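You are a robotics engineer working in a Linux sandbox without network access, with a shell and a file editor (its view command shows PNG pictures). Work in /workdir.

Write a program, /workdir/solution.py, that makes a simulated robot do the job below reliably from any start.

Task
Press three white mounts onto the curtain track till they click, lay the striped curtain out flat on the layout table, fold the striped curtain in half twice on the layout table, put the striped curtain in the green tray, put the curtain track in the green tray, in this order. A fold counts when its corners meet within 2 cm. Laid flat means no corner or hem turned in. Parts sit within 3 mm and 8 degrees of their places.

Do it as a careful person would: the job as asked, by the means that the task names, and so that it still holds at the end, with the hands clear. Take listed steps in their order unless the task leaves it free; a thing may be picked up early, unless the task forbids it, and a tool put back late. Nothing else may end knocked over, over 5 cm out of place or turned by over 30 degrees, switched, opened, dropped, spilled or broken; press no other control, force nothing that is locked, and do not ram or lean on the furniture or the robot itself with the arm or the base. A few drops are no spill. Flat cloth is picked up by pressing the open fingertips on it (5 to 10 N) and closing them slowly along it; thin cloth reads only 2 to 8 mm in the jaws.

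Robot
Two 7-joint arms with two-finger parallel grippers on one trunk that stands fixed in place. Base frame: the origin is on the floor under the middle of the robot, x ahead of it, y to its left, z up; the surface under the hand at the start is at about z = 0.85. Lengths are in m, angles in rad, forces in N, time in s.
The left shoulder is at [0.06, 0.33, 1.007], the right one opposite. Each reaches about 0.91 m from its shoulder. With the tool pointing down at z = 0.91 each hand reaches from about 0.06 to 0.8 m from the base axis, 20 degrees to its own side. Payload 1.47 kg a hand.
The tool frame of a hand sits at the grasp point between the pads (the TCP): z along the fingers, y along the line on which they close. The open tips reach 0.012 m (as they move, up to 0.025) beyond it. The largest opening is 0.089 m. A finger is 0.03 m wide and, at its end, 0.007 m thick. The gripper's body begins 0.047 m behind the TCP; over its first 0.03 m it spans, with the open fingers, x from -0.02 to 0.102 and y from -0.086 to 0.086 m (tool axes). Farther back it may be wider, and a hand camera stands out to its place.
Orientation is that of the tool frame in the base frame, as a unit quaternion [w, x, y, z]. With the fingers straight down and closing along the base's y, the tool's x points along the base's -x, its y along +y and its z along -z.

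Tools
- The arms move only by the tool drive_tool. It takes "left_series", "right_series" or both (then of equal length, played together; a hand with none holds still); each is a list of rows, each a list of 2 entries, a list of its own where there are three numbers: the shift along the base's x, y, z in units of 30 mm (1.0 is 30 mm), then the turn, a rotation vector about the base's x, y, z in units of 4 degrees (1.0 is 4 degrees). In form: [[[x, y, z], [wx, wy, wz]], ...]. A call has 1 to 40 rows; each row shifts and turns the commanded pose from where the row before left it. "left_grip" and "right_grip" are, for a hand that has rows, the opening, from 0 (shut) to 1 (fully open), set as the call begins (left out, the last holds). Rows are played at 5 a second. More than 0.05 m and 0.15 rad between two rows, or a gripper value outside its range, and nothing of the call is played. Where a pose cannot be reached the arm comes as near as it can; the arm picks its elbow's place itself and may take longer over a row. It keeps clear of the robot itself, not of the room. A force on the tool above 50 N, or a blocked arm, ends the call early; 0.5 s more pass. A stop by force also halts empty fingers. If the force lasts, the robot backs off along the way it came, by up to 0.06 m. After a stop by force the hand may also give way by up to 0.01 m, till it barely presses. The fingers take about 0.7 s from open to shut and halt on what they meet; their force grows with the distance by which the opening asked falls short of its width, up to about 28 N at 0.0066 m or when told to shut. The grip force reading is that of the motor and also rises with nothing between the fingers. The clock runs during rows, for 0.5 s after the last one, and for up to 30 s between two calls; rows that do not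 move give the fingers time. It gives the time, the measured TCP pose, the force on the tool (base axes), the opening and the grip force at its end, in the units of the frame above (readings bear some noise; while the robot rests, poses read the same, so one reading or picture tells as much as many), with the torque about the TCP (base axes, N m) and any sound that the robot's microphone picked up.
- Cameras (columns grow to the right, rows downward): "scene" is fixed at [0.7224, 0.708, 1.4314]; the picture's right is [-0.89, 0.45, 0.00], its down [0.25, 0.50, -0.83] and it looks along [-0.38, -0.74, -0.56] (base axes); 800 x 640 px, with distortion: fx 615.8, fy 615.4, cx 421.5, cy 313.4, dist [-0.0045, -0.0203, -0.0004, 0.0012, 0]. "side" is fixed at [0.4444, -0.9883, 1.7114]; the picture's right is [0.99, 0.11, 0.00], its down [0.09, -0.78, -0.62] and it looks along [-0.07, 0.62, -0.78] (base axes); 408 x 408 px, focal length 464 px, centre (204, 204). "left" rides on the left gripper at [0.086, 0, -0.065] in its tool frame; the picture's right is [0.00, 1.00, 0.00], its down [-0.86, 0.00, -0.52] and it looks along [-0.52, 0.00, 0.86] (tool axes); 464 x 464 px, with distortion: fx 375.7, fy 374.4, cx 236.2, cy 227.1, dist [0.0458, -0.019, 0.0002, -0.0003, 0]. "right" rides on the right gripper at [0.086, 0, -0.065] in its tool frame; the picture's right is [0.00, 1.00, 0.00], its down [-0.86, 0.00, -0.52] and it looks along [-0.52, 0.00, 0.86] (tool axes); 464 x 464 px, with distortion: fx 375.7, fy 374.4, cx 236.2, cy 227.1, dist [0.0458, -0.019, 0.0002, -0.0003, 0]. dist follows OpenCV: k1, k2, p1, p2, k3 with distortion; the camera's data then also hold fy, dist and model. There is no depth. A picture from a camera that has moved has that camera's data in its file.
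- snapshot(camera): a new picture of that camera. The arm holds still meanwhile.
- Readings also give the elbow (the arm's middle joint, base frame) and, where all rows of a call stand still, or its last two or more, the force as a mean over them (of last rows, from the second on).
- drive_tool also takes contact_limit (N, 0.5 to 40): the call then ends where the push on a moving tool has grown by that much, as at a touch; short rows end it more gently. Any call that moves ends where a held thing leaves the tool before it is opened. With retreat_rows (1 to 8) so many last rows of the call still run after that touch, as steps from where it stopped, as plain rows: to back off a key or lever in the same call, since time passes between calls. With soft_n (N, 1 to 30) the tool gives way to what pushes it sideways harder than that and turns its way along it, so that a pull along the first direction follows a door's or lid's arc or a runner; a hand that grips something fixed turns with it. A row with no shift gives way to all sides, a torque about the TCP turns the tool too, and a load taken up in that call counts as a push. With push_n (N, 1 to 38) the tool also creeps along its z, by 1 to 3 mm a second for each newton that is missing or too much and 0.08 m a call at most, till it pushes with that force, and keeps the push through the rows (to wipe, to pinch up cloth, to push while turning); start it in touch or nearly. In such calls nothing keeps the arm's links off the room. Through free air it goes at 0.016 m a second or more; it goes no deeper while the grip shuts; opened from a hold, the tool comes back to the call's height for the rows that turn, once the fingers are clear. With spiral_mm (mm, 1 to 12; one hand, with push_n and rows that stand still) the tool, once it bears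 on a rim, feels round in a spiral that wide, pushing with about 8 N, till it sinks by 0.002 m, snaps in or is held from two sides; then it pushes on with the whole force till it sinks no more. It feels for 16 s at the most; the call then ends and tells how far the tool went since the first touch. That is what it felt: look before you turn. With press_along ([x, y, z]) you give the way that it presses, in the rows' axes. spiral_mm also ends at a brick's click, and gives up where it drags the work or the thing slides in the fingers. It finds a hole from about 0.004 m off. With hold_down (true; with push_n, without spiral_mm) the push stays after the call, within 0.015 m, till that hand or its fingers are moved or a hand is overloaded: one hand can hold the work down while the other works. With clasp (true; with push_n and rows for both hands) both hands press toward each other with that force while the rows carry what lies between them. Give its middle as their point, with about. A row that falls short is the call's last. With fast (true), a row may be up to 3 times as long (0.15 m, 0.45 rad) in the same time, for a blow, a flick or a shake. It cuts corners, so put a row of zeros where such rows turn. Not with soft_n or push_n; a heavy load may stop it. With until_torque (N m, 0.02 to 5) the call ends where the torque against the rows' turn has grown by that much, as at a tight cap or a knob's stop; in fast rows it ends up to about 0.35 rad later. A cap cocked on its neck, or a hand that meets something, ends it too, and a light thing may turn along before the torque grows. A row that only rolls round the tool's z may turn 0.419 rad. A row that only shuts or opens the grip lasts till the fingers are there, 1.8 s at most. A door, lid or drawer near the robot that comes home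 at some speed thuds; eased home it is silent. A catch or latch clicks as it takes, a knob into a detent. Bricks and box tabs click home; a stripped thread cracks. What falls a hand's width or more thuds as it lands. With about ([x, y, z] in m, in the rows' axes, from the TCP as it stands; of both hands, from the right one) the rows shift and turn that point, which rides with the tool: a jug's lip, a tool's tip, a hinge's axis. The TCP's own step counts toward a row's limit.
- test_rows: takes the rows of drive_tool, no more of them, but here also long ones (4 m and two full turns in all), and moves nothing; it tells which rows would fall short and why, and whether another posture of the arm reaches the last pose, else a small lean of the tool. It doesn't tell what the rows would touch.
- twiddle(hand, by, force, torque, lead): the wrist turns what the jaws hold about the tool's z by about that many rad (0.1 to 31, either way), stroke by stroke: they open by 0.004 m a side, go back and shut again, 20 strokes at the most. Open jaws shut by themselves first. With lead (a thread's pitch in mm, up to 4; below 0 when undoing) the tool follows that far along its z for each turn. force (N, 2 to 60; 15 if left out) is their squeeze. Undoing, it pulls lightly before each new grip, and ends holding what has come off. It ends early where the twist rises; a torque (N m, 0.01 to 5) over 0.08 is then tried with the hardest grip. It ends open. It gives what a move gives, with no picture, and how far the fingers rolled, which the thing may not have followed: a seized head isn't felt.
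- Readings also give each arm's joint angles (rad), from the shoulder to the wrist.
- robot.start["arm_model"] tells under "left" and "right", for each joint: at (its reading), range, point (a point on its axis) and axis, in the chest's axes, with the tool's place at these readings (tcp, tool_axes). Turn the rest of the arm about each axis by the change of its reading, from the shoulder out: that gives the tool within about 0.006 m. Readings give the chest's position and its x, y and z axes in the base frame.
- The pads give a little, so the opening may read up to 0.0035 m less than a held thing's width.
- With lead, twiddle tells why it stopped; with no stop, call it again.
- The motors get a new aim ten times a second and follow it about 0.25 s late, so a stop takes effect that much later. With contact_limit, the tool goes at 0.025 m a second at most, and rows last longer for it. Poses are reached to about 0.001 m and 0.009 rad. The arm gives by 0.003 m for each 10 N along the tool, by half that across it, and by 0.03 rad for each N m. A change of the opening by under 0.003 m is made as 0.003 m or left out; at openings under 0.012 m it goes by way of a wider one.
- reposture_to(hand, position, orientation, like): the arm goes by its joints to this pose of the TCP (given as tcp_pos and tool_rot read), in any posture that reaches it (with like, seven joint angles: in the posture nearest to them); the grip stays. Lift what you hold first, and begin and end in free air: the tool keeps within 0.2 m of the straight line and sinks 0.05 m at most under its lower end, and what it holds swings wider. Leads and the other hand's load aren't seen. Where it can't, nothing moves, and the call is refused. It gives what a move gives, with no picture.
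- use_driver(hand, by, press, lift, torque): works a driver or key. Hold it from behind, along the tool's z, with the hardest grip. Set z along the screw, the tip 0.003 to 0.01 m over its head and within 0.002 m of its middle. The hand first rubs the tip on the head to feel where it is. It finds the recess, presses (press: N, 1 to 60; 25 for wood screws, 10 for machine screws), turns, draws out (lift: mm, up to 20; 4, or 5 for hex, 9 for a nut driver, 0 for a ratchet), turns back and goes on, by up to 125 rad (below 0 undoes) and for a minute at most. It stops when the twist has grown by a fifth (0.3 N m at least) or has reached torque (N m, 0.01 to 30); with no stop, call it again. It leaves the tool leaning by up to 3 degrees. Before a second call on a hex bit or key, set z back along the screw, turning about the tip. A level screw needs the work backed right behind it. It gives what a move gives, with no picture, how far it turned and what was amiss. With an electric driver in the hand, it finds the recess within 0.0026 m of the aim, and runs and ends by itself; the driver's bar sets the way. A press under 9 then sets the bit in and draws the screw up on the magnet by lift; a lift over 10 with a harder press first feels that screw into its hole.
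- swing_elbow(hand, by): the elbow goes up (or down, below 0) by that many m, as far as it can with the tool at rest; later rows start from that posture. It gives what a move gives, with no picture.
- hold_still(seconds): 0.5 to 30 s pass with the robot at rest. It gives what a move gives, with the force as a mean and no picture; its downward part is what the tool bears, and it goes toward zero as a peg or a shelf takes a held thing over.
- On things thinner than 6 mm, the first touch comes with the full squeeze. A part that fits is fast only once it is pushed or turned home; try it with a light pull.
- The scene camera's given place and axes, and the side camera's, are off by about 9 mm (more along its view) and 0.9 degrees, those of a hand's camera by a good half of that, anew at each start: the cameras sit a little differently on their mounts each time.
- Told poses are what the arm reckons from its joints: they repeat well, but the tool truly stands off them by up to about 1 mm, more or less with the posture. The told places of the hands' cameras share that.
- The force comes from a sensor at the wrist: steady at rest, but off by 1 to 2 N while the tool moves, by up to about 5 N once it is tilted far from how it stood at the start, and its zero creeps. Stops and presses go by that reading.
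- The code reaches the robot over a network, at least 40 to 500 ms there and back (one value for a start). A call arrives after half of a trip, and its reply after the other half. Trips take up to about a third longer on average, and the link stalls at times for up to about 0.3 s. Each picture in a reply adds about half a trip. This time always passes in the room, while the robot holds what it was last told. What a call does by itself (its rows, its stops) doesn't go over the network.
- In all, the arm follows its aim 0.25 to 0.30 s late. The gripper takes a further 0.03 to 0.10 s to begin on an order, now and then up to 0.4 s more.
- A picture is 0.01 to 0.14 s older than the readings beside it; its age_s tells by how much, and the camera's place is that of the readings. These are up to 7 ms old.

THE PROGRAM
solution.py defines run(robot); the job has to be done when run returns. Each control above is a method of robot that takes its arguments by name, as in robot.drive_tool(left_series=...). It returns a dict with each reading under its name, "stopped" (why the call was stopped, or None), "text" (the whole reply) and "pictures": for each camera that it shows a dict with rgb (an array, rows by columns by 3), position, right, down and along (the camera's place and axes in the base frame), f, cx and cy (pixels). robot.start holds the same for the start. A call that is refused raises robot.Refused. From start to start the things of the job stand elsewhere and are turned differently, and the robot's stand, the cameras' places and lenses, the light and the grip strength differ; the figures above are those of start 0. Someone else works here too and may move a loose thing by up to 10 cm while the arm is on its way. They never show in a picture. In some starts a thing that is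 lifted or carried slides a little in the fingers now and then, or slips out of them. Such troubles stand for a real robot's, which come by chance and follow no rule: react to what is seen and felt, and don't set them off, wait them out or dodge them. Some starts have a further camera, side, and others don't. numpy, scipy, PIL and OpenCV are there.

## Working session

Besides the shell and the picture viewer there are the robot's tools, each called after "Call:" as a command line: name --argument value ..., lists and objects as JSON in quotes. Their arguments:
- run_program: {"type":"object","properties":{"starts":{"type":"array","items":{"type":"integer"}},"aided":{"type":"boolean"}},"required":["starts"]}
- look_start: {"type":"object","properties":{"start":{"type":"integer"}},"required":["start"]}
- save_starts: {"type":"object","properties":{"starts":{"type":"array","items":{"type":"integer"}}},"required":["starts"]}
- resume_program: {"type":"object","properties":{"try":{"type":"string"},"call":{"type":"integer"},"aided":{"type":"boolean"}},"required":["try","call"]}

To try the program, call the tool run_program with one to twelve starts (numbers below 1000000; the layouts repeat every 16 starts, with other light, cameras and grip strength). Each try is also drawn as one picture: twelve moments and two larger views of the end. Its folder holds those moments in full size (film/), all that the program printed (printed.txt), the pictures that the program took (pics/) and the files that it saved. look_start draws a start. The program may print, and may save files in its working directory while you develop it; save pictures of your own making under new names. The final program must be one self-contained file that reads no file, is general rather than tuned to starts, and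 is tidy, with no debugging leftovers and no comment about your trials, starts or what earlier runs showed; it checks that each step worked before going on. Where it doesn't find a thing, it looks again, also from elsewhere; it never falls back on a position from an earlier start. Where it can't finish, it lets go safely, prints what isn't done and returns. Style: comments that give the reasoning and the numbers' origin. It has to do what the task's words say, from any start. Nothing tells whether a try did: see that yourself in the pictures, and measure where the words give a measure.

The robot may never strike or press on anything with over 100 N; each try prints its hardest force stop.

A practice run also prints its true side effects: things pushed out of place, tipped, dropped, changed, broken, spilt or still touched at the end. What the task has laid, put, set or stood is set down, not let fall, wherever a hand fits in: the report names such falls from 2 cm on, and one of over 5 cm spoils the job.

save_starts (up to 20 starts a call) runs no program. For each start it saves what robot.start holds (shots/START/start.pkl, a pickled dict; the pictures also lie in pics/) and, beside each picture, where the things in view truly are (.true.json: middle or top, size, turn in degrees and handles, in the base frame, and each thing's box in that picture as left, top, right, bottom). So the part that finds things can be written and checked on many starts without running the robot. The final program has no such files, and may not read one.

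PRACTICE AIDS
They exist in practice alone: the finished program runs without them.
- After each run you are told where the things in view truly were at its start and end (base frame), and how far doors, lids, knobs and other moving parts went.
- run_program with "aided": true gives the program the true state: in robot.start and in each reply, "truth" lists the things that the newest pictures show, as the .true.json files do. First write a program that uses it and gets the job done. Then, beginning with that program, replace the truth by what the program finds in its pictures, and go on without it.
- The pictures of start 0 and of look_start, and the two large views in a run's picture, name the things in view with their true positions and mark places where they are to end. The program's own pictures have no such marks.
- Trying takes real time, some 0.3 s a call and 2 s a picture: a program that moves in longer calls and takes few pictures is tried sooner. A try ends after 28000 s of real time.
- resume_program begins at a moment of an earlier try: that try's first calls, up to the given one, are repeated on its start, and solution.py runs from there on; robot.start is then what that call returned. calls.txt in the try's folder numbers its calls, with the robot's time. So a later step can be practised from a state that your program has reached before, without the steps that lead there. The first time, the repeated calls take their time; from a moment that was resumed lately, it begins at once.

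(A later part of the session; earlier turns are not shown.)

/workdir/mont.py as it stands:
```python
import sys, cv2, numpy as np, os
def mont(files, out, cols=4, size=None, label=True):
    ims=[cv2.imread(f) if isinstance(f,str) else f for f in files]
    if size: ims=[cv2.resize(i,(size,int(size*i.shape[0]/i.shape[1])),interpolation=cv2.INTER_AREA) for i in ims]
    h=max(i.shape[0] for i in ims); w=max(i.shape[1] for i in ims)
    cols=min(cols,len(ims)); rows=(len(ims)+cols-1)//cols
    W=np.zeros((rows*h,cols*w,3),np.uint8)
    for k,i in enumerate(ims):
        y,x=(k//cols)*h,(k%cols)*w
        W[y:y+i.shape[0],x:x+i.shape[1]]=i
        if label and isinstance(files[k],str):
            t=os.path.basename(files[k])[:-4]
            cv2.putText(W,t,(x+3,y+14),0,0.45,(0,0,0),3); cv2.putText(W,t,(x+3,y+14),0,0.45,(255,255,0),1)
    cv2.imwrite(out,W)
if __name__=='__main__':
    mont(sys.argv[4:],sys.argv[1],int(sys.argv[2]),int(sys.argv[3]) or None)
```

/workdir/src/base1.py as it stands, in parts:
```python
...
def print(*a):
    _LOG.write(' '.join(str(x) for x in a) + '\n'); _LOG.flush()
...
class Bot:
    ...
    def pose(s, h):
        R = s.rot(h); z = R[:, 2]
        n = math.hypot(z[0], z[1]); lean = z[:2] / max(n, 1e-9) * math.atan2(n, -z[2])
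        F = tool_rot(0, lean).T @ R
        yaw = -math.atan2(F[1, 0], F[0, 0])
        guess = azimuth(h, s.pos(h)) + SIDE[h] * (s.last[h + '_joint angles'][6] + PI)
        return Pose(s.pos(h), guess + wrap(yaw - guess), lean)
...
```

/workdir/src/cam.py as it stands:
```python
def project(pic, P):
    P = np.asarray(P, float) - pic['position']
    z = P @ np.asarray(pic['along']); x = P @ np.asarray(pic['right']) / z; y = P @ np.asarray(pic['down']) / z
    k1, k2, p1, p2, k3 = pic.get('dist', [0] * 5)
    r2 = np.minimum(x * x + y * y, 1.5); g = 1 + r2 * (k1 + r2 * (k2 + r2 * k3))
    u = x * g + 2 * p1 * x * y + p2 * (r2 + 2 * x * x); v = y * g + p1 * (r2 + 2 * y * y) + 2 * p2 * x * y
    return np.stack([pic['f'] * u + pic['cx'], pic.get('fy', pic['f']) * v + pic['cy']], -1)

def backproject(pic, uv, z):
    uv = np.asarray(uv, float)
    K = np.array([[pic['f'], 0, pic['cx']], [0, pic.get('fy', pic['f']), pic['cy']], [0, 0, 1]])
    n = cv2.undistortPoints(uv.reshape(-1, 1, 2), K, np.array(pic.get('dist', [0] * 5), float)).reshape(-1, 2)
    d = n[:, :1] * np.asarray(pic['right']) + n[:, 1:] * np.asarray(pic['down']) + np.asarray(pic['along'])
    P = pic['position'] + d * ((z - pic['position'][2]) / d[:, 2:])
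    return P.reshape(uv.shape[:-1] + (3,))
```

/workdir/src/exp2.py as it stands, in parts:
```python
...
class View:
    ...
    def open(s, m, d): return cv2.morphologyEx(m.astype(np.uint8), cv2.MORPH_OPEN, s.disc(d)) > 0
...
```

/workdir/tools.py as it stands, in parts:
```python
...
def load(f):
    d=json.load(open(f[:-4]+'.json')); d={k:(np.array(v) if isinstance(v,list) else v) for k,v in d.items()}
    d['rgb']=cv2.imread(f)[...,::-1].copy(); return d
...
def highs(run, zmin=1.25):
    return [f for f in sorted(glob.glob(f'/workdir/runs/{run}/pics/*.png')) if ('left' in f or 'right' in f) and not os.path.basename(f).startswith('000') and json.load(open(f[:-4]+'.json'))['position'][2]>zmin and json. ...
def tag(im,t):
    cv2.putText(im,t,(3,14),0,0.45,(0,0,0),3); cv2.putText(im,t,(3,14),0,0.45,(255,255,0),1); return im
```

View /workdir/view/m.png

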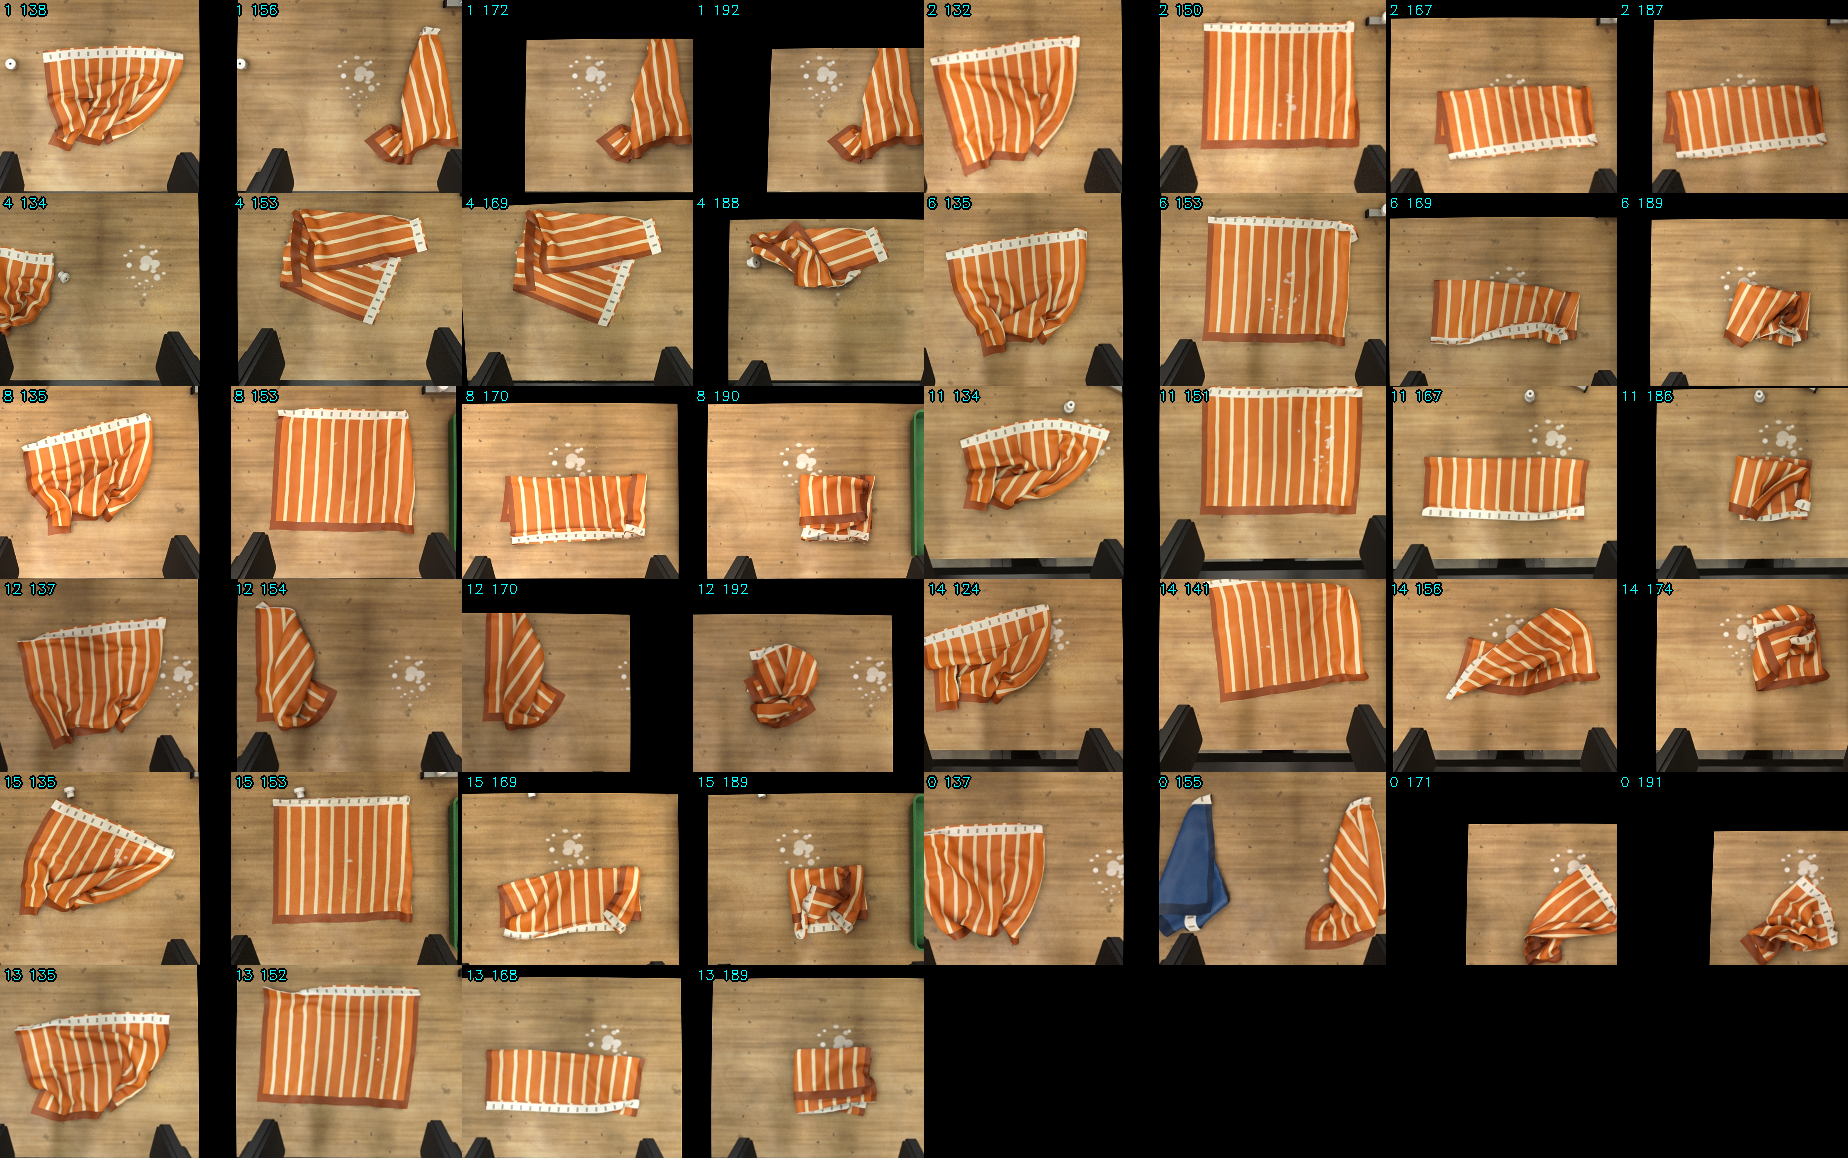

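```bash
cd /workdir; cat > summ.py <<'EOF'
import sys,re,glob
for d in sys.argv[1:]:
    L=open(d+'/log.txt').read().split('\n'); i=L.index('LAY') if 'LAY' in L else len(L)
    print('==',d[5:],[l for l in L if 'VARIANT' in l]); last=''; ws=[]
    for l in L[i:]:
        if l.startswith('   CURTAIN'):
            if ws: print('   w:',' '.join(ws)); ws=[]
            t=l[10:].replace('0.','.').replace(', ',' ').replace('] [','|')
            if t!=last: print('  ',t)
            last=t
        elif l.startswith('    '):
            m=re.search(r'(\w+) \[.*?, .*?, (.*?)\].* F \[(.*?), (.*?), (.*?)\] w (\S+) gf (\S+)',l); 
            if float(m[6])<0.02: ws.append(f'{m[1][0]}{float(m[6])*1000:.1f}/{float(m[7]):.0f}')
        elif 'stopped' in l and 'as was asked' not in l: ws.append('!'+l.split('stopped')[1][:60])
        elif l and l[0].isupper(): print(l)
EOF
python3 summ.py runs/005_start{1,12,2,8,11,13,6} | cut -c1-170
```

```text
== 005_start1 ['VARIANT 0.025 0.012 0 | 0.03 0.005 7']
LAY
    [[.324 .203 .851|.341 .06 .851|.556 -.096 .851|.567 .217 .852]] top .886 open .53
   w: l0.8/1 r2.3/28 l0.0/0 r2.3/28
    [[.367 .023 .851|.231 -.145 .889|.275 -.128 1.184|.301 -.176 .884]] top 1.202 open .14
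   w: l0.0/0 r2.3/28
    [[.339 -.035 .851|.218 -.212 .894|.228 -.176 1.188|.272 -.157 .89]] top 1.207 open .14
   w: l0.0/0 r2.3/28
    [[.333 -.019 .851|.323 -.228 .854|.628 -.179 .85|.422 -.181 .851]] top .895 open .31
    [[.333 -.019 .851|.323 -.228 .854|.63 -.175 .851|.422 -.181 .851]] top .894 open .31
FOLD1
   w: l8.0/8 r2.1/28 ! in row 4 (left hand): the held thing left the tool; the com l0.0/19 r1.7/28
    [[.333 -.02 .851|.327 -.235 .853|.631 -.175 .874|.421 -.181 .851]] top .917 open .29
    [[.333 -.02 .851|.327 -.235 .853|.64 -.172 .858|.422 -.181 .851]] top .888 open .31
FOLD2
   w: r0.0/0 r0.0/0
   w: r0.0/0
== 005_start12 ['VARIANT 0.025 0.012 0.5 | 0.05 0.026 7']
LAY
    [[.257 .173 .851|.303 -.008 .855|.609 -.101 .851|.538 .257 .851]] top .886 open .67
   w: l2.4/5 r1.4/1 l2.0/5 r0.7/0
    [[.241 .206 .898|.324 -.015 .851|.2 .143 .896|.288 .193 1.177]] top 1.203 open .18
   w: l2.0/5 r0.7/0
    [[.243 .24 .899|.305 .022 .851|.187 .193 .891|.241 .241 1.181]] top 1.207 open .17
   w: l2.0/5 r0.7/0
    [[.331 .247 .851|.412 .035 .851|.351 .203 .851|.651 .224 .851]] top .898 open .35
    [[.331 .247 .851|.412 .035 .851|.351 .203 .851|.649 .227 .851]] top .898 open .35
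FOLD1
   w: l0.0/23 r0.0/23 ! in row 3 (left hand): the held thing left the tool; the com l0.0/22 r0.0/23
    [[.333 .26 .851|.404 .04 .851|.351 .216 .851|.654 .234 .851]] top .891 open .35
FOLD2
   w: r6.8/8 r2.4/28
    [[.436 .192 .851|.366 .002 .851|.41 .181 .851|.536 .177 .851]] top 1.002 open .2
   w: r2.4/28
    [[.441 .182 .851|.364 -.01 .851|.414 .177 .852|.522 .165 .851]] top .898 open .23
    [[.441 .182 .851|.364 -.01 .851|.414 .177 .851|.522 .166 .851]] top .899 open .23
== 005_start2 ['VARIANT 0.025 0.012 0.5 | 0.03 0.005 7']
LAY
    [[.242 .212 .851|.31 .041 .851|.604 -.066 .851|.549 .299 .851]] top .885 open .7
   w: l1.9/28 r2.4/28 l1.9/28 r2.4/28
    [[.285 .196 .885|.265 -.176 .888|.27 -.175 1.189|.27 .178 1.192]] top 1.209 open .13
   w: l1.9/28 r2.4/28
    [[.208 .193 .887|.196 -.177 .897|.222 -.188 1.193|.22 .192 1.195]] top 1.214 open .09
   w: l1.9/28 r2.4/28
    [[.312 .199 .851|.321 -.209 .851|.62 -.187 .852|.621 .191 .854]] top .873 open .89
    [[.312 .199 .851|.321 -.209 .851|.634 -.174 .851|.639 .189 .851]] top .875 open .91
FOLD1
   w: l1.9/28 r1.6/29 l1.9/28 r1.6/28
    [[.328 .2 .851|.321 -.203 .851|.343 -.199 .863|.323 .187 .858]] top .892 open .42
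    [[.324 .192 .851|.326 -.212 .851|.334 -.206 .869|.285 .151 .864]] top .884 open .48
FOLD2
   w: r1.1/2 ! in row 3 (right hand): the held thing left the tool; the co r0.8/0
    [[.327 .197 .851|.326 -.212 .851|.335 -.202 .868|.289 .16 .864]] top .883 open .48
   w: r0.3/0
    [[.327 .197 .851|.326 -.212 .851|.336 -.201 .868|.289 .16 .864]] top .882 open .48
    [[.327 .197 .851|.326 -.212 .851|.335 -.201 .868|.289 .16 .864]] top .882 open .48
== 005_start8 ['VARIANT 0.04 0.006 0.5 | 0.05 0.005 7']
LAY
    [[.311 .203 .851|.346 .044 .851|.6 -.014 .855|.54 .264 .851]] top .887 open .54
   w: l2.1/25 r2.4/24 l2.1/25 r2.4/25
    [[.235 .229 .904|.223 -.136 .885|.275 -.073 1.184|.269 .192 1.192]] top 1.207 open .15
   w: l2.1/25 r2.4/25
    [[.248 .228 .906|.24 -.141 .887|.227 -.084 1.188|.22 .204 1.195]] top 1.211 open .09
   w: l2.1/25 r2.4/25
    [[.327 .228 .851|.318 -.127 .851|.621 -.081 .851|.62 .202 .854]] top .87 open .8
    [[.327 .228 .851|.318 -.127 .851|.632 -.081 .857|.637 .199 .851]] top .867 open .84
FOLD1
   w: l2.4/25 r2.1/25 l2.1/25 r2.4/25
    [[.348 .23 .851|.334 -.12 .85|.327 -.093 .868|.338 .216 .858]] top .88 open .38
    [[.349 .229 .851|.333 -.125 .85|.312 -.096 .852|.289 .195 .863]] top .873 open .44
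FOLD2
   w: r2.4/25 r2.4/25
    [[.355 .074 .982|.331 -.109 .851|.308 -.074 .851|.381 .047 .903]] top 1.009 open .27
   w: r2.4/25
    [[.362 -.076 .871|.33 -.109 .85|.3 -.075 .852|.4 -.065 .859]] top .892 open .24
    [[.359 -.124 .883|.331 -.117 .85|.299 -.08 .852|.402 -.069 .855]] top .888 open .24
== 005_start11 ['VARIANT 0.025 0.012 0 | 0.05 0.026 7']
LAY
    [[.379 .219 .851|.39 .092 .851|.58 -.151 .851|.556 .223 .851]] top .891 open .46
   w: l1.5/28 r8.9/19 l1.5/28 r8.5/19
    [[.302 .207 .885|.311 -.17 .878|.331 -.195 1.2|.329 .156 1.174]] top 1.204 open .14
   w: l1.5/28 r8.9/19
    [[.293 .198 .886|.272 -.18 .884|.277 -.22 1.204|.28 .17 1.178]] top 1.209 open .08
   w: l1.5/28 r8.5/18
    [[.363 .204 .851|.363 -.198 .851|.682 -.216 .867|.671 .171 .851]] top .876 open .94
    [[.364 .205 .851|.364 -.198 .851|.684 -.212 .867|.681 .173 .851]] top .874 open .95
FOLD1
   w: l1.9/26 r1.5/28 l1.9/26 r1.5/28
    [[.367 .213 .851|.372 -.19 .85|.375 -.193 .87|.379 .208 .853]] top .872 open .43
    [[.366 .213 .851|.371 -.189 .851|.389 -.186 .859|.383 .21 .853]] top .864 open .47
FOLD2
   w: r9.6/28 r7.0/22
    [[.372 .103 .859|.374 -.172 .851|.393 -.168 .859|.416 .035 .966]] top .996 open .3
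   w: r7.0/22
    [[.348 -.042 .862|.374 -.172 .851|.389 -.167 .853|.399 -.147 .863]] top .884 open .23
    [[.348 -.041 .862|.374 -.172 .851|.39 -.167 .853|.4 -.155 .865]] top .885 open .23
== 005_start13 ['VARIANT 0.04 0.006 0.5 | 0.03 0.016 14']
LAY
    [[.317 .247 .851|.342 .043 .851|.586 -.124 .851|.553 .279 .851]] top .894 open .65
   w: l8.0/25 r2.4/6 l2.0/9 r2.4/5
    [[.255 .228 .911|.26 -.126 .9|.272 -.162 1.177|.285 .211 1.189]] top 1.216 open .14
   w: l2.0/9 r2.4/6
    [[.247 .239 .914|.245 -.135 .906|.224 -.171 1.184|.226 .226 1.189]] top 1.22 open .09
   w: l2.0/9 r2.4/6
    [[.347 .261 .851|.33 -.141 .851|.631 -.17 .851|.633 .23 .868]] top .894 open .86
    [[.347 .261 .851|.33 -.141 .851|.653 -.167 .851|.642 .23 .851]] top .878 open .92
FOLD1
   w: l2.0/28 r2.0/28 l2.0/28 r2.0/28
    [[.35 .262 .85|.351 -.14 .851|.343 -.139 .857|.359 .262 .854]] top .878 open .44
    [[.347 .262 .851|.349 -.14 .851|.36 -.141 .854|.355 .26 .854]] top .864 open .47
FOLD2
   w: r3.6/5 r2.0/28
    [[.377 .091 .964|.352 -.129 .851|.364 -.129 .854|.373 .083 .961]] top 1.001 open .29
   w: r2.0/28
    [[.371 -.107 .877|.351 -.13 .851|.36 -.13 .853|.379 -.153 .851]] top .896 open .24
    [[.375 -.136 .875|.351 -.13 .851|.36 -.13 .853|.377 -.153 .851]] top .88 open .25
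== 005_start6 ['VARIANT 0.025 0.004 0.5 | 0.03 0.016 7']
LAY
    [[.271 .167 .851|.303 .012 .854|.602 -.065 .855|.546 .261 .851]] top .888 open .61
   w: l1.9/25 r1.5/25 l1.9/25 r1.5/25
    [[.264 .198 .885|.244 -.149 .873|.295 -.198 1.177|.269 .169 1.191]] top 1.204 open .12
   w: l1.9/25 r1.5/24
    [[.238 .192 .887|.178 -.135 .883|.243 -.208 1.177|.221 .181 1.195]] top 1.208 open .1
   w: l1.9/24 r1.5/25
    [[.313 .2 .851|.303 -.145 .851|.59 -.202 .86|.621 .181 .855]] top .868 open .83
    [[.314 .2 .851|.303 -.145 .851|.577 -.201 .867|.634 .175 .852]] top .871 open .86
FOLD1
   w: l1.9/25 r2.2/24 l1.9/25 r2.2/24
    [[.323 .2 .851|.318 -.145 .851|.317 -.148 .858|.321 .198 .855]] top .877 open .39
    [[.323 .2 .851|.318 -.146 .851|.318 -.153 .858|.315 .201 .862]] top .874 open .4
FOLD2
   w: r1.9/25 r1.9/25
    [[.3 .053 .851|.319 -.147 .851|.319 -.153 .858|.338 .04 .965]] top .991 open .27
   w: r1.9/25
    [[.317 .005 .868|.319 -.148 .851|.316 -.158 .858|.357 -.102 .893]] top .893 open .21
    [[.317 .005 .868|.318 -.147 .851|.315 -.16 .858|.357 -.106 .895]] top .895 open .21
```

```bash
cd /workdir; python3 -c "
from tools import *
import mont
out=[]
for s in (2,11,13,8,6,15):
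    H=highs(f'005_start{s}')
    F=[f for f in sorted(glob.glob(f'runs/005_start{s}/pics/*.png')) if os.path.basename(f)>os.path.basename(H[-3]) and os.path.basename(f)<os.path.basename(H[-1]) and os.path.basename(f)!=os.path.basename(H[-2])]
    F=[F[i] for i in (0,1,3,4,5,6)]
    for f in F:
        im=cv2.imread(f)
        if 'scene' in f:
            p=load(f); u,v=project(p,[0.4,0,0.92]); k=p['f']/np.linalg.norm(p['position']-[0.4,0,0.92])*0.2
            im=cv2.getRectSubPix(im,(int(2*k),int(2*k)),(float(u),float(v)))
        else: im=im[130:,65:399]
        out.append(tag(cv2.resize(im,(260,260),interpolation=cv2.INTER_AREA),f'{s} '+os.path.basename(f)[:5]))
mont.mont(out,'view/m.png',6)
"
```

```text
(no output)
```

View /workdir/view/m.png

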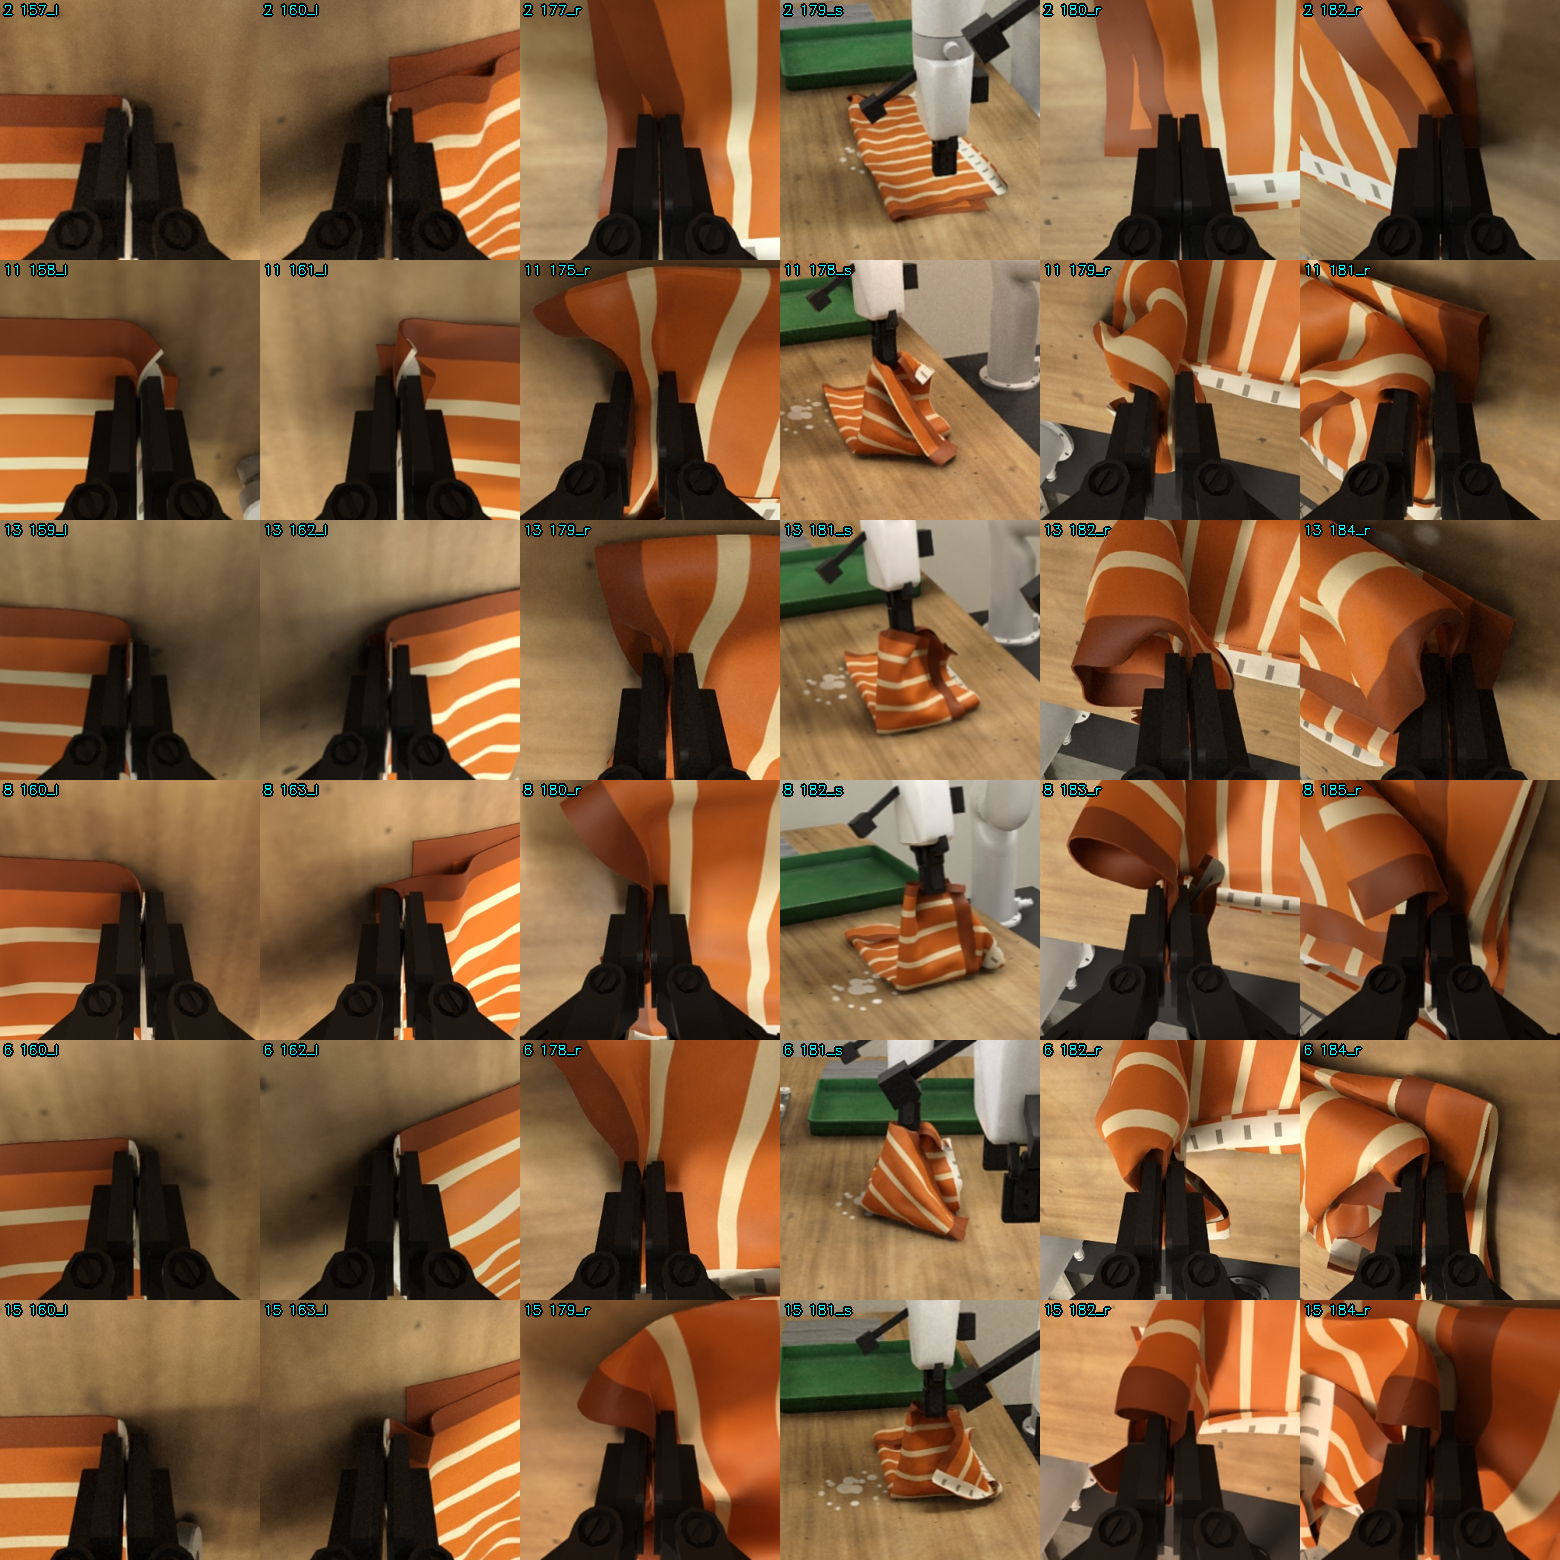

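```bash
cd /workdir; for s in 0 1 2 4 6 7 8 11 12 13 14 15; do echo "== $s"; python3 - $s <<'EOF'
import sys,re
L=open(f'runs/005_start{sys.argv[1]}/log.txt').read().split('\n'); L=L[:L.index('CLOTH')]
for i,l in enumerate(L):
    if l.startswith('target'):
        m=re.search(r'\[(.*?), (.*?), (.*?)\].* F (\[.*?\]) w (\S+)',L[i+2]); t=re.findall(r'-?\d+\.\d+',l)
        print('  press dz %.4f'%(float(m[3])-float(t[2])),'F',m[4],'w',m[5],re.sub(r'.*row (\d).*?\): (.{20}).*?(heard.*|$)',r'\1 \2 \3',L[i+1]))
    elif 'left the tool' in l or 'heard' in l and 'snap' not in l.split('heard')[1] or 'passed its limit' in l or 'blocked' in l or 'short' in l: print('  !',re.sub('the commanded pose.*?one','',l)[:170])
EOF
done
```

```text
== 0
  press dz 0.0000 F [-3.3, 5.1, 18.1] w 0.0254 [38 drive_tool real 3.8 sim 1.5]  heard: snap
  press dz 0.0008 F [-3.4, -2.7, 18.0] w 0.0257 [56 drive_tool real 4.2 sim 1.5] 
  press dz -0.0012 F [-1.1, 2.0, 16.7] w 0.0254 [74 drive_tool real 5.4 sim 1.6]  heard: snap
  ! [76 drive_tool real 5.0 sim 2.1]  heard: pop
== 1
  press dz -0.0002 F [-3.9, 4.5, 19.1] w 0.0256 [39 drive_tool real 3.1 sim 1.7]  heard: snap
  press dz -0.0016 F [-0.1, 0.0, -0.1] w 0.026 1 the force on the too 
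  ! [71 drive_tool real 3.8 sim 2.5] stopped in row 6 (left hand): the held thing left the tool; 
  press dz 0.0030 F [-0.7, 0.9, 1.8] w 0.0 1 the force on the too 
== 2
  press dz 0.0007 F [-5.1, 3.5, 18.1] w 0.0257 [36 drive_tool real 2.9 sim 1.6] 
  press dz -0.0018 F [-2.3, -3.0, 15.6] w 0.0257 [54 drive_tool real 2.9 sim 1.6] 
  press dz -0.0003 F [-5.3, 5.5, 22.8] w 0.0251 [71 drive_tool real 3.5 sim 1.5] 
== 4
  ! [32 drive_tool real 1.9 sim 1.1]  heard: thud
  press dz 0.0027 F [-4.9, 1.8, 21.8] w 0.0 [37 drive_tool real 3.0 sim 1.4] 
  press dz 0.0042 F [0.1, 0.4, -0.4] w 0.026 1 the force on the too 
  press dz -0.0028 F [-2.9, 1.2, 14.7] w 0.0252 [73 drive_tool real 3.0 sim 1.5] 
== 6
  press dz -0.0007 F [-5.1, 2.8, 18.6] w 0.0252 [36 drive_tool real 3.6 sim 2.0]  heard: snap
  press dz 0.0000 F [0.3, -0.7, 3.0] w 0.0255 1 the force on the too 
  press dz -0.0002 F [-3.9, -5.0, 20.2] w 0.0255 [70 drive_tool real 4.4 sim 1.9] 
== 7
  press dz -0.0010 F [-3.8, 2.0, 15.5] w 0.0256 [37 drive_tool real 2.6 sim 1.6]  heard: snap
  press dz -0.0005 F [-5.7, 2.3, 19.2] w 0.0256 [54 drive_tool real 2.8 sim 1.6] 
  press dz -0.0019 F [0.9, -3.5, 14.3] w 0.0252 [71 drive_tool real 3.1 sim 1.6] 
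== 8
  press dz -0.0010 F [-6.0, 2.2, 22.8] w 0.0252 [38 drive_tool real 3.1 sim 1.6]  heard: snap
  press dz -0.0007 F [-5.7, 3.4, 19.2] w 0.0255 [55 drive_tool real 4.7 sim 1.6]  heard: snap
  press dz -0.0010 F [-2.9, 2.3, 13.3] w 0.0255 [72 drive_tool real 4.1 sim 1.6] 
== 11
  ! [21 drive_tool real 2.9 sim 1.7] stopped in row 5 (right hand): the held thing left the tool; 
  press dz 0.0464 F [0.2, 0.1, 0.4] w 0.0255 [40 drive_tool real 1.5 sim 0.7] 
  press dz 0.0416 F [0.1, -0.1, 0.1] w 0.0252 [58 drive_tool real 1.5 sim 0.8] 
  press dz 0.0456 F [0.3, 0.3, 0.2] w 0.0252 [75 drive_tool real 1.9 sim 0.8] 
  ! [87 drive_tool real 2.2 sim 1.2] stopped in row 3 (right hand): the held thing left the tool; 
== 12
  press dz -0.0001 F [-4.3, 2.5, 16.5] w 0.0255 [38 drive_tool real 3.5 sim 1.7]  heard: snap
  press dz 0.0006 F [-0.7, 0.3, 3.9] w 0.0255 1 the force on the too 
  press dz 0.0010 F [0.7, -0.2, 2.0] w 0.0255 1 the force on the too 
== 13
  press dz -0.0012 F [-5.2, 4.1, 19.7] w 0.0252 [37 drive_tool real 3.9 sim 1.7]  heard: snap
  press dz -0.0014 F [-5.6, 2.0, 17.3] w 0.0252 [54 drive_tool real 3.4 sim 1.7]  heard: snap
  press dz 0.0002 F [-4.9, 1.3, 17.0] w 0.0257 [71 drive_tool real 3.4 sim 1.7] 
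== 14
  press dz 0.0007 F [-5.2, 2.2, 17.6] w 0.0253 [26 drive_tool real 3.5 sim 1.7] 
  press dz -0.0006 F [-6.6, 1.6, 19.8] w 0.0253 [43 drive_tool real 3.3 sim 1.8] 
  press dz 0.0033 F [-5.2, -4.8, 20.2] w 0.0 [60 drive_tool real 2.9 sim 1.7] 
== 15
  press dz -0.0018 F [-6.3, 2.5, 22.7] w 0.0252 [37 drive_tool real 4.1 sim 1.5]  heard: snap
  press dz -0.0011 F [-3.9, 5.4, 22.5] w 0.0257 [54 drive_tool real 2.9 sim 1.5] 
  press dz 0.0049 F [3.5, 1.0, 17.8] w 0.0252 [72 drive_tool real 3.5 sim 1.6] 
```

```bash
cd /workdir; ls; ls runs | head -50; wc -l src/*.py *.py; cat src/base1.py src/cam.py
```

```text
mont.py
pics
runs
shots
solution.py
src
start0
summ.py
tools.py
view
002_start0
003_start12
003_start4
004_start0
004_start1
004_start10
004_start13
004_start14
004_start2
004_start3
004_start5
004_start9
005_start0
005_start1
005_start11
005_start12
005_start13
005_start14
005_start15
005_start2
005_start4
005_start6
005_start7
005_start8
   42 src/base0.py
   92 src/base1.py
   15 src/cam.py
   35 src/exp.py
  148 src/exp2.py
   74 src/exp3.py
   16 mont.py
  329 solution.py
   15 summ.py
   23 tools.py
  789 total
import math, time, pickle, json, os
_LOG = open('log.txt', 'w')
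def print(*a):
    _LOG.write(' '.join(str(x) for x in a) + '\n'); _LOG.flush()
import numpy as np, cv2
from scipy.spatial.transform import Rotation as Rot

SHIFT_UNIT = 0.03
TURN_UNIT = math.radians(4)
DOWN = np.diag([-1.0, 1.0, -1.0])
SHOULDER = {'left': np.array([0.06, 0.33]), 'right': np.array([0.06, -0.33])}
SIDE = {'left': 1, 'right': -1}
TABLE = 0.85
PI = math.pi
rad = math.radians

def wrap(a): return (a + PI) % (2 * PI) - PI

def tool_rot(yaw, lean=(0, 0)):
    # lean: horizontal vector, direction the fingers point towards, length the angle
    return (Rot.from_rotvec([lean[1], -lean[0], 0]) * Rot.from_rotvec([0, 0, yaw])).as_matrix() @ DOWN

def azimuth(h, p):
    d = np.asarray(p[:2]) - SHOULDER[h]
    return math.atan2(d[1], d[0])

class Pose:
    def __init__(s, p, yaw, lean=(0, 0)):
        s.p = np.array(p, float); s.yaw = yaw; s.lean = np.array(lean, float)
    def R(s): return tool_rot(s.yaw, s.lean)
    def mix(s, o, t): return Pose(s.p + t * (o.p - s.p), s.yaw + t * (o.yaw - s.yaw), s.lean + t * (o.lean - s.lean))
    def at(s, p): return Pose(p, s.yaw, s.lean)
    def by(s, d): return Pose(s.p + d, s.yaw, s.lean)
    def z(s, z): return Pose([s.p[0], s.p[1], z], s.yaw, s.lean)

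def legal_yaw(h, p, yaw):
    az = azimuth(h, p)
    return az + SIDE[h] * ((SIDE[h] * (yaw - az)) % (2 * PI))

class Bot:
    def __init__(s, robot):
        s.r = robot; s.last = robot.start; s.truth = robot.start.get('truth'); s.n = 0
    def pos(s, h): return np.array(s.last[h + '_tcp_pos'], float)
    def rot(s, h):
        w, x, y, z = s.last[h + '_tool_rot']
        return Rot.from_quat([x, y, z, w]).as_matrix()
    def pose(s, h):
        R = s.rot(h); z = R[:, 2]
        n = math.hypot(z[0], z[1]); lean = z[:2] / max(n, 1e-9) * math.atan2(n, -z[2])
        F = tool_rot(0, lean).T @ R
        yaw = -math.atan2(F[1, 0], F[0, 0])
        guess = azimuth(h, s.pos(h)) + SIDE[h] * (s.last[h + '_joint angles'][6] + PI)
        return Pose(s.pos(h), guess + wrap(yaw - guess), lean)
    def call(s, name, **kw):
        t = time.time(); c = s.last.get('clock', 0)
        r = getattr(s.r, name)(**kw); s.n += 1
        if 'left_tcp_pos' in r: s.last = r
        if r.get('truth'): s.truth = r['truth']
        print(f'[{s.n} {name} real {time.time()-t:.1f} sim {s.last.get("clock",0)-c:.1f}]', r['stopped'] or '', *[l for l in r['text'].split('\n') if not l.startswith(('left', 'right', 'chest', 'clock', 'taken', 'stopped'))])
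        return r
    def move(s, paths, grips={}, step=0.045, turn=0.14, hold=0, **kw):
        paths = {h: (w if isinstance(w, list) else [w]) for h, w in paths.items()}
        cur = {h: s.pose(h) for h in paths}
        rows = {h: [] for h in paths}
        for k in range(len(next(iter(paths.values())))):
            n = 1
            for h in paths:
                g = paths[h][k] or cur[h]
                n = max(n, math.ceil(np.linalg.norm(g.p - cur[h].p) / step), math.ceil(math.hypot(g.yaw - cur[h].yaw, np.linalg.norm(g.lean - cur[h].lean)) / turn))
            for h in paths:
                g = paths[h][k] or cur[h]; a = cur[h]
                for i in range(1, n + 1):
                    b = cur[h].mix(g, i / n)
                    rows[h].append([((b.p - a.p) / SHIFT_UNIT).tolist(), (Rot.from_matrix(b.R() @ a.R().T).as_rotvec() / TURN_UNIT).tolist()]); a = b
                cur[h] = g
        for h in rows: rows[h] += [[[0, 0, 0], [0, 0, 0]]] * hold
        n = len(next(iter(rows.values())))
        for i in range(0, n, 40):
            r = s.call('drive_tool', **{h + '_series': rows[h][i:i + 40] for h in rows}, **{h + '_grip': g for h, g in grips.items()}, **kw)
            if r['stopped']: break
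        return r
    def show(s, *hs):
        L = s.last
        for h in hs or ('left', 'right'):
            P = s.pose(h)
            print('   ', h, L[h + '_tcp_pos'], 'yaw %.0f' % math.degrees(P.yaw), 'lean', np.degrees(P.lean).round(), 'F', L[h + '_contact_force'], 'w', L[h + '_grip_width'], 'gf', L[h + '_grip_force'], 'j7', L[h + '_joint angles'][6], 'elb', L[h + '_elbow'][2])
    def snap(s, cam):
        return s.call('snapshot', camera=cam)['pictures'][cam]
    def thing(s, name):
        return [t for t in s.truth if t['name'] == name]
    def cur(s):
        for t in s.thing('striped curtain'): print('   CURTAIN', t['own_corners'], 'top', t['top_z'], 'open', t['lies_open'])
def project(pic, P):
    P = np.asarray(P, float) - pic['position']
    z = P @ np.asarray(pic['along']); x = P @ np.asarray(pic['right']) / z; y = P @ np.asarray(pic['down']) / z
    k1, k2, p1, p2, k3 = pic.get('dist', [0] * 5)
    r2 = np.minimum(x * x + y * y, 1.5); g = 1 + r2 * (k1 + r2 * (k2 + r2 * k3))
    u = x * g + 2 * p1 * x * y + p2 * (r2 + 2 * x * x); v = y * g + p1 * (r2 + 2 * y * y) + 2 * p2 * x * y
    return np.stack([pic['f'] * u + pic['cx'], pic.get('fy', pic['f']) * v + pic['cy']], -1)

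def backproject(pic, uv, z):
    uv = np.asarray(uv, float)
    K = np.array([[pic['f'], 0, pic['cx']], [0, pic.get('fy', pic['f']), pic['cy']], [0, 0, 1]])
    n = cv2.undistortPoints(uv.reshape(-1, 1, 2), K, np.array(pic.get('dist', [0] * 5), float)).reshape(-1, 2)
    d = n[:, :1] * np.asarray(pic['right']) + n[:, 1:] * np.asarray(pic['down']) + np.asarray(pic['along'])
    P = pic['position'] + d * ((z - pic['position'][2]) / d[:, 2:])
    return P.reshape(uv.shape[:-1] + (3,))
```

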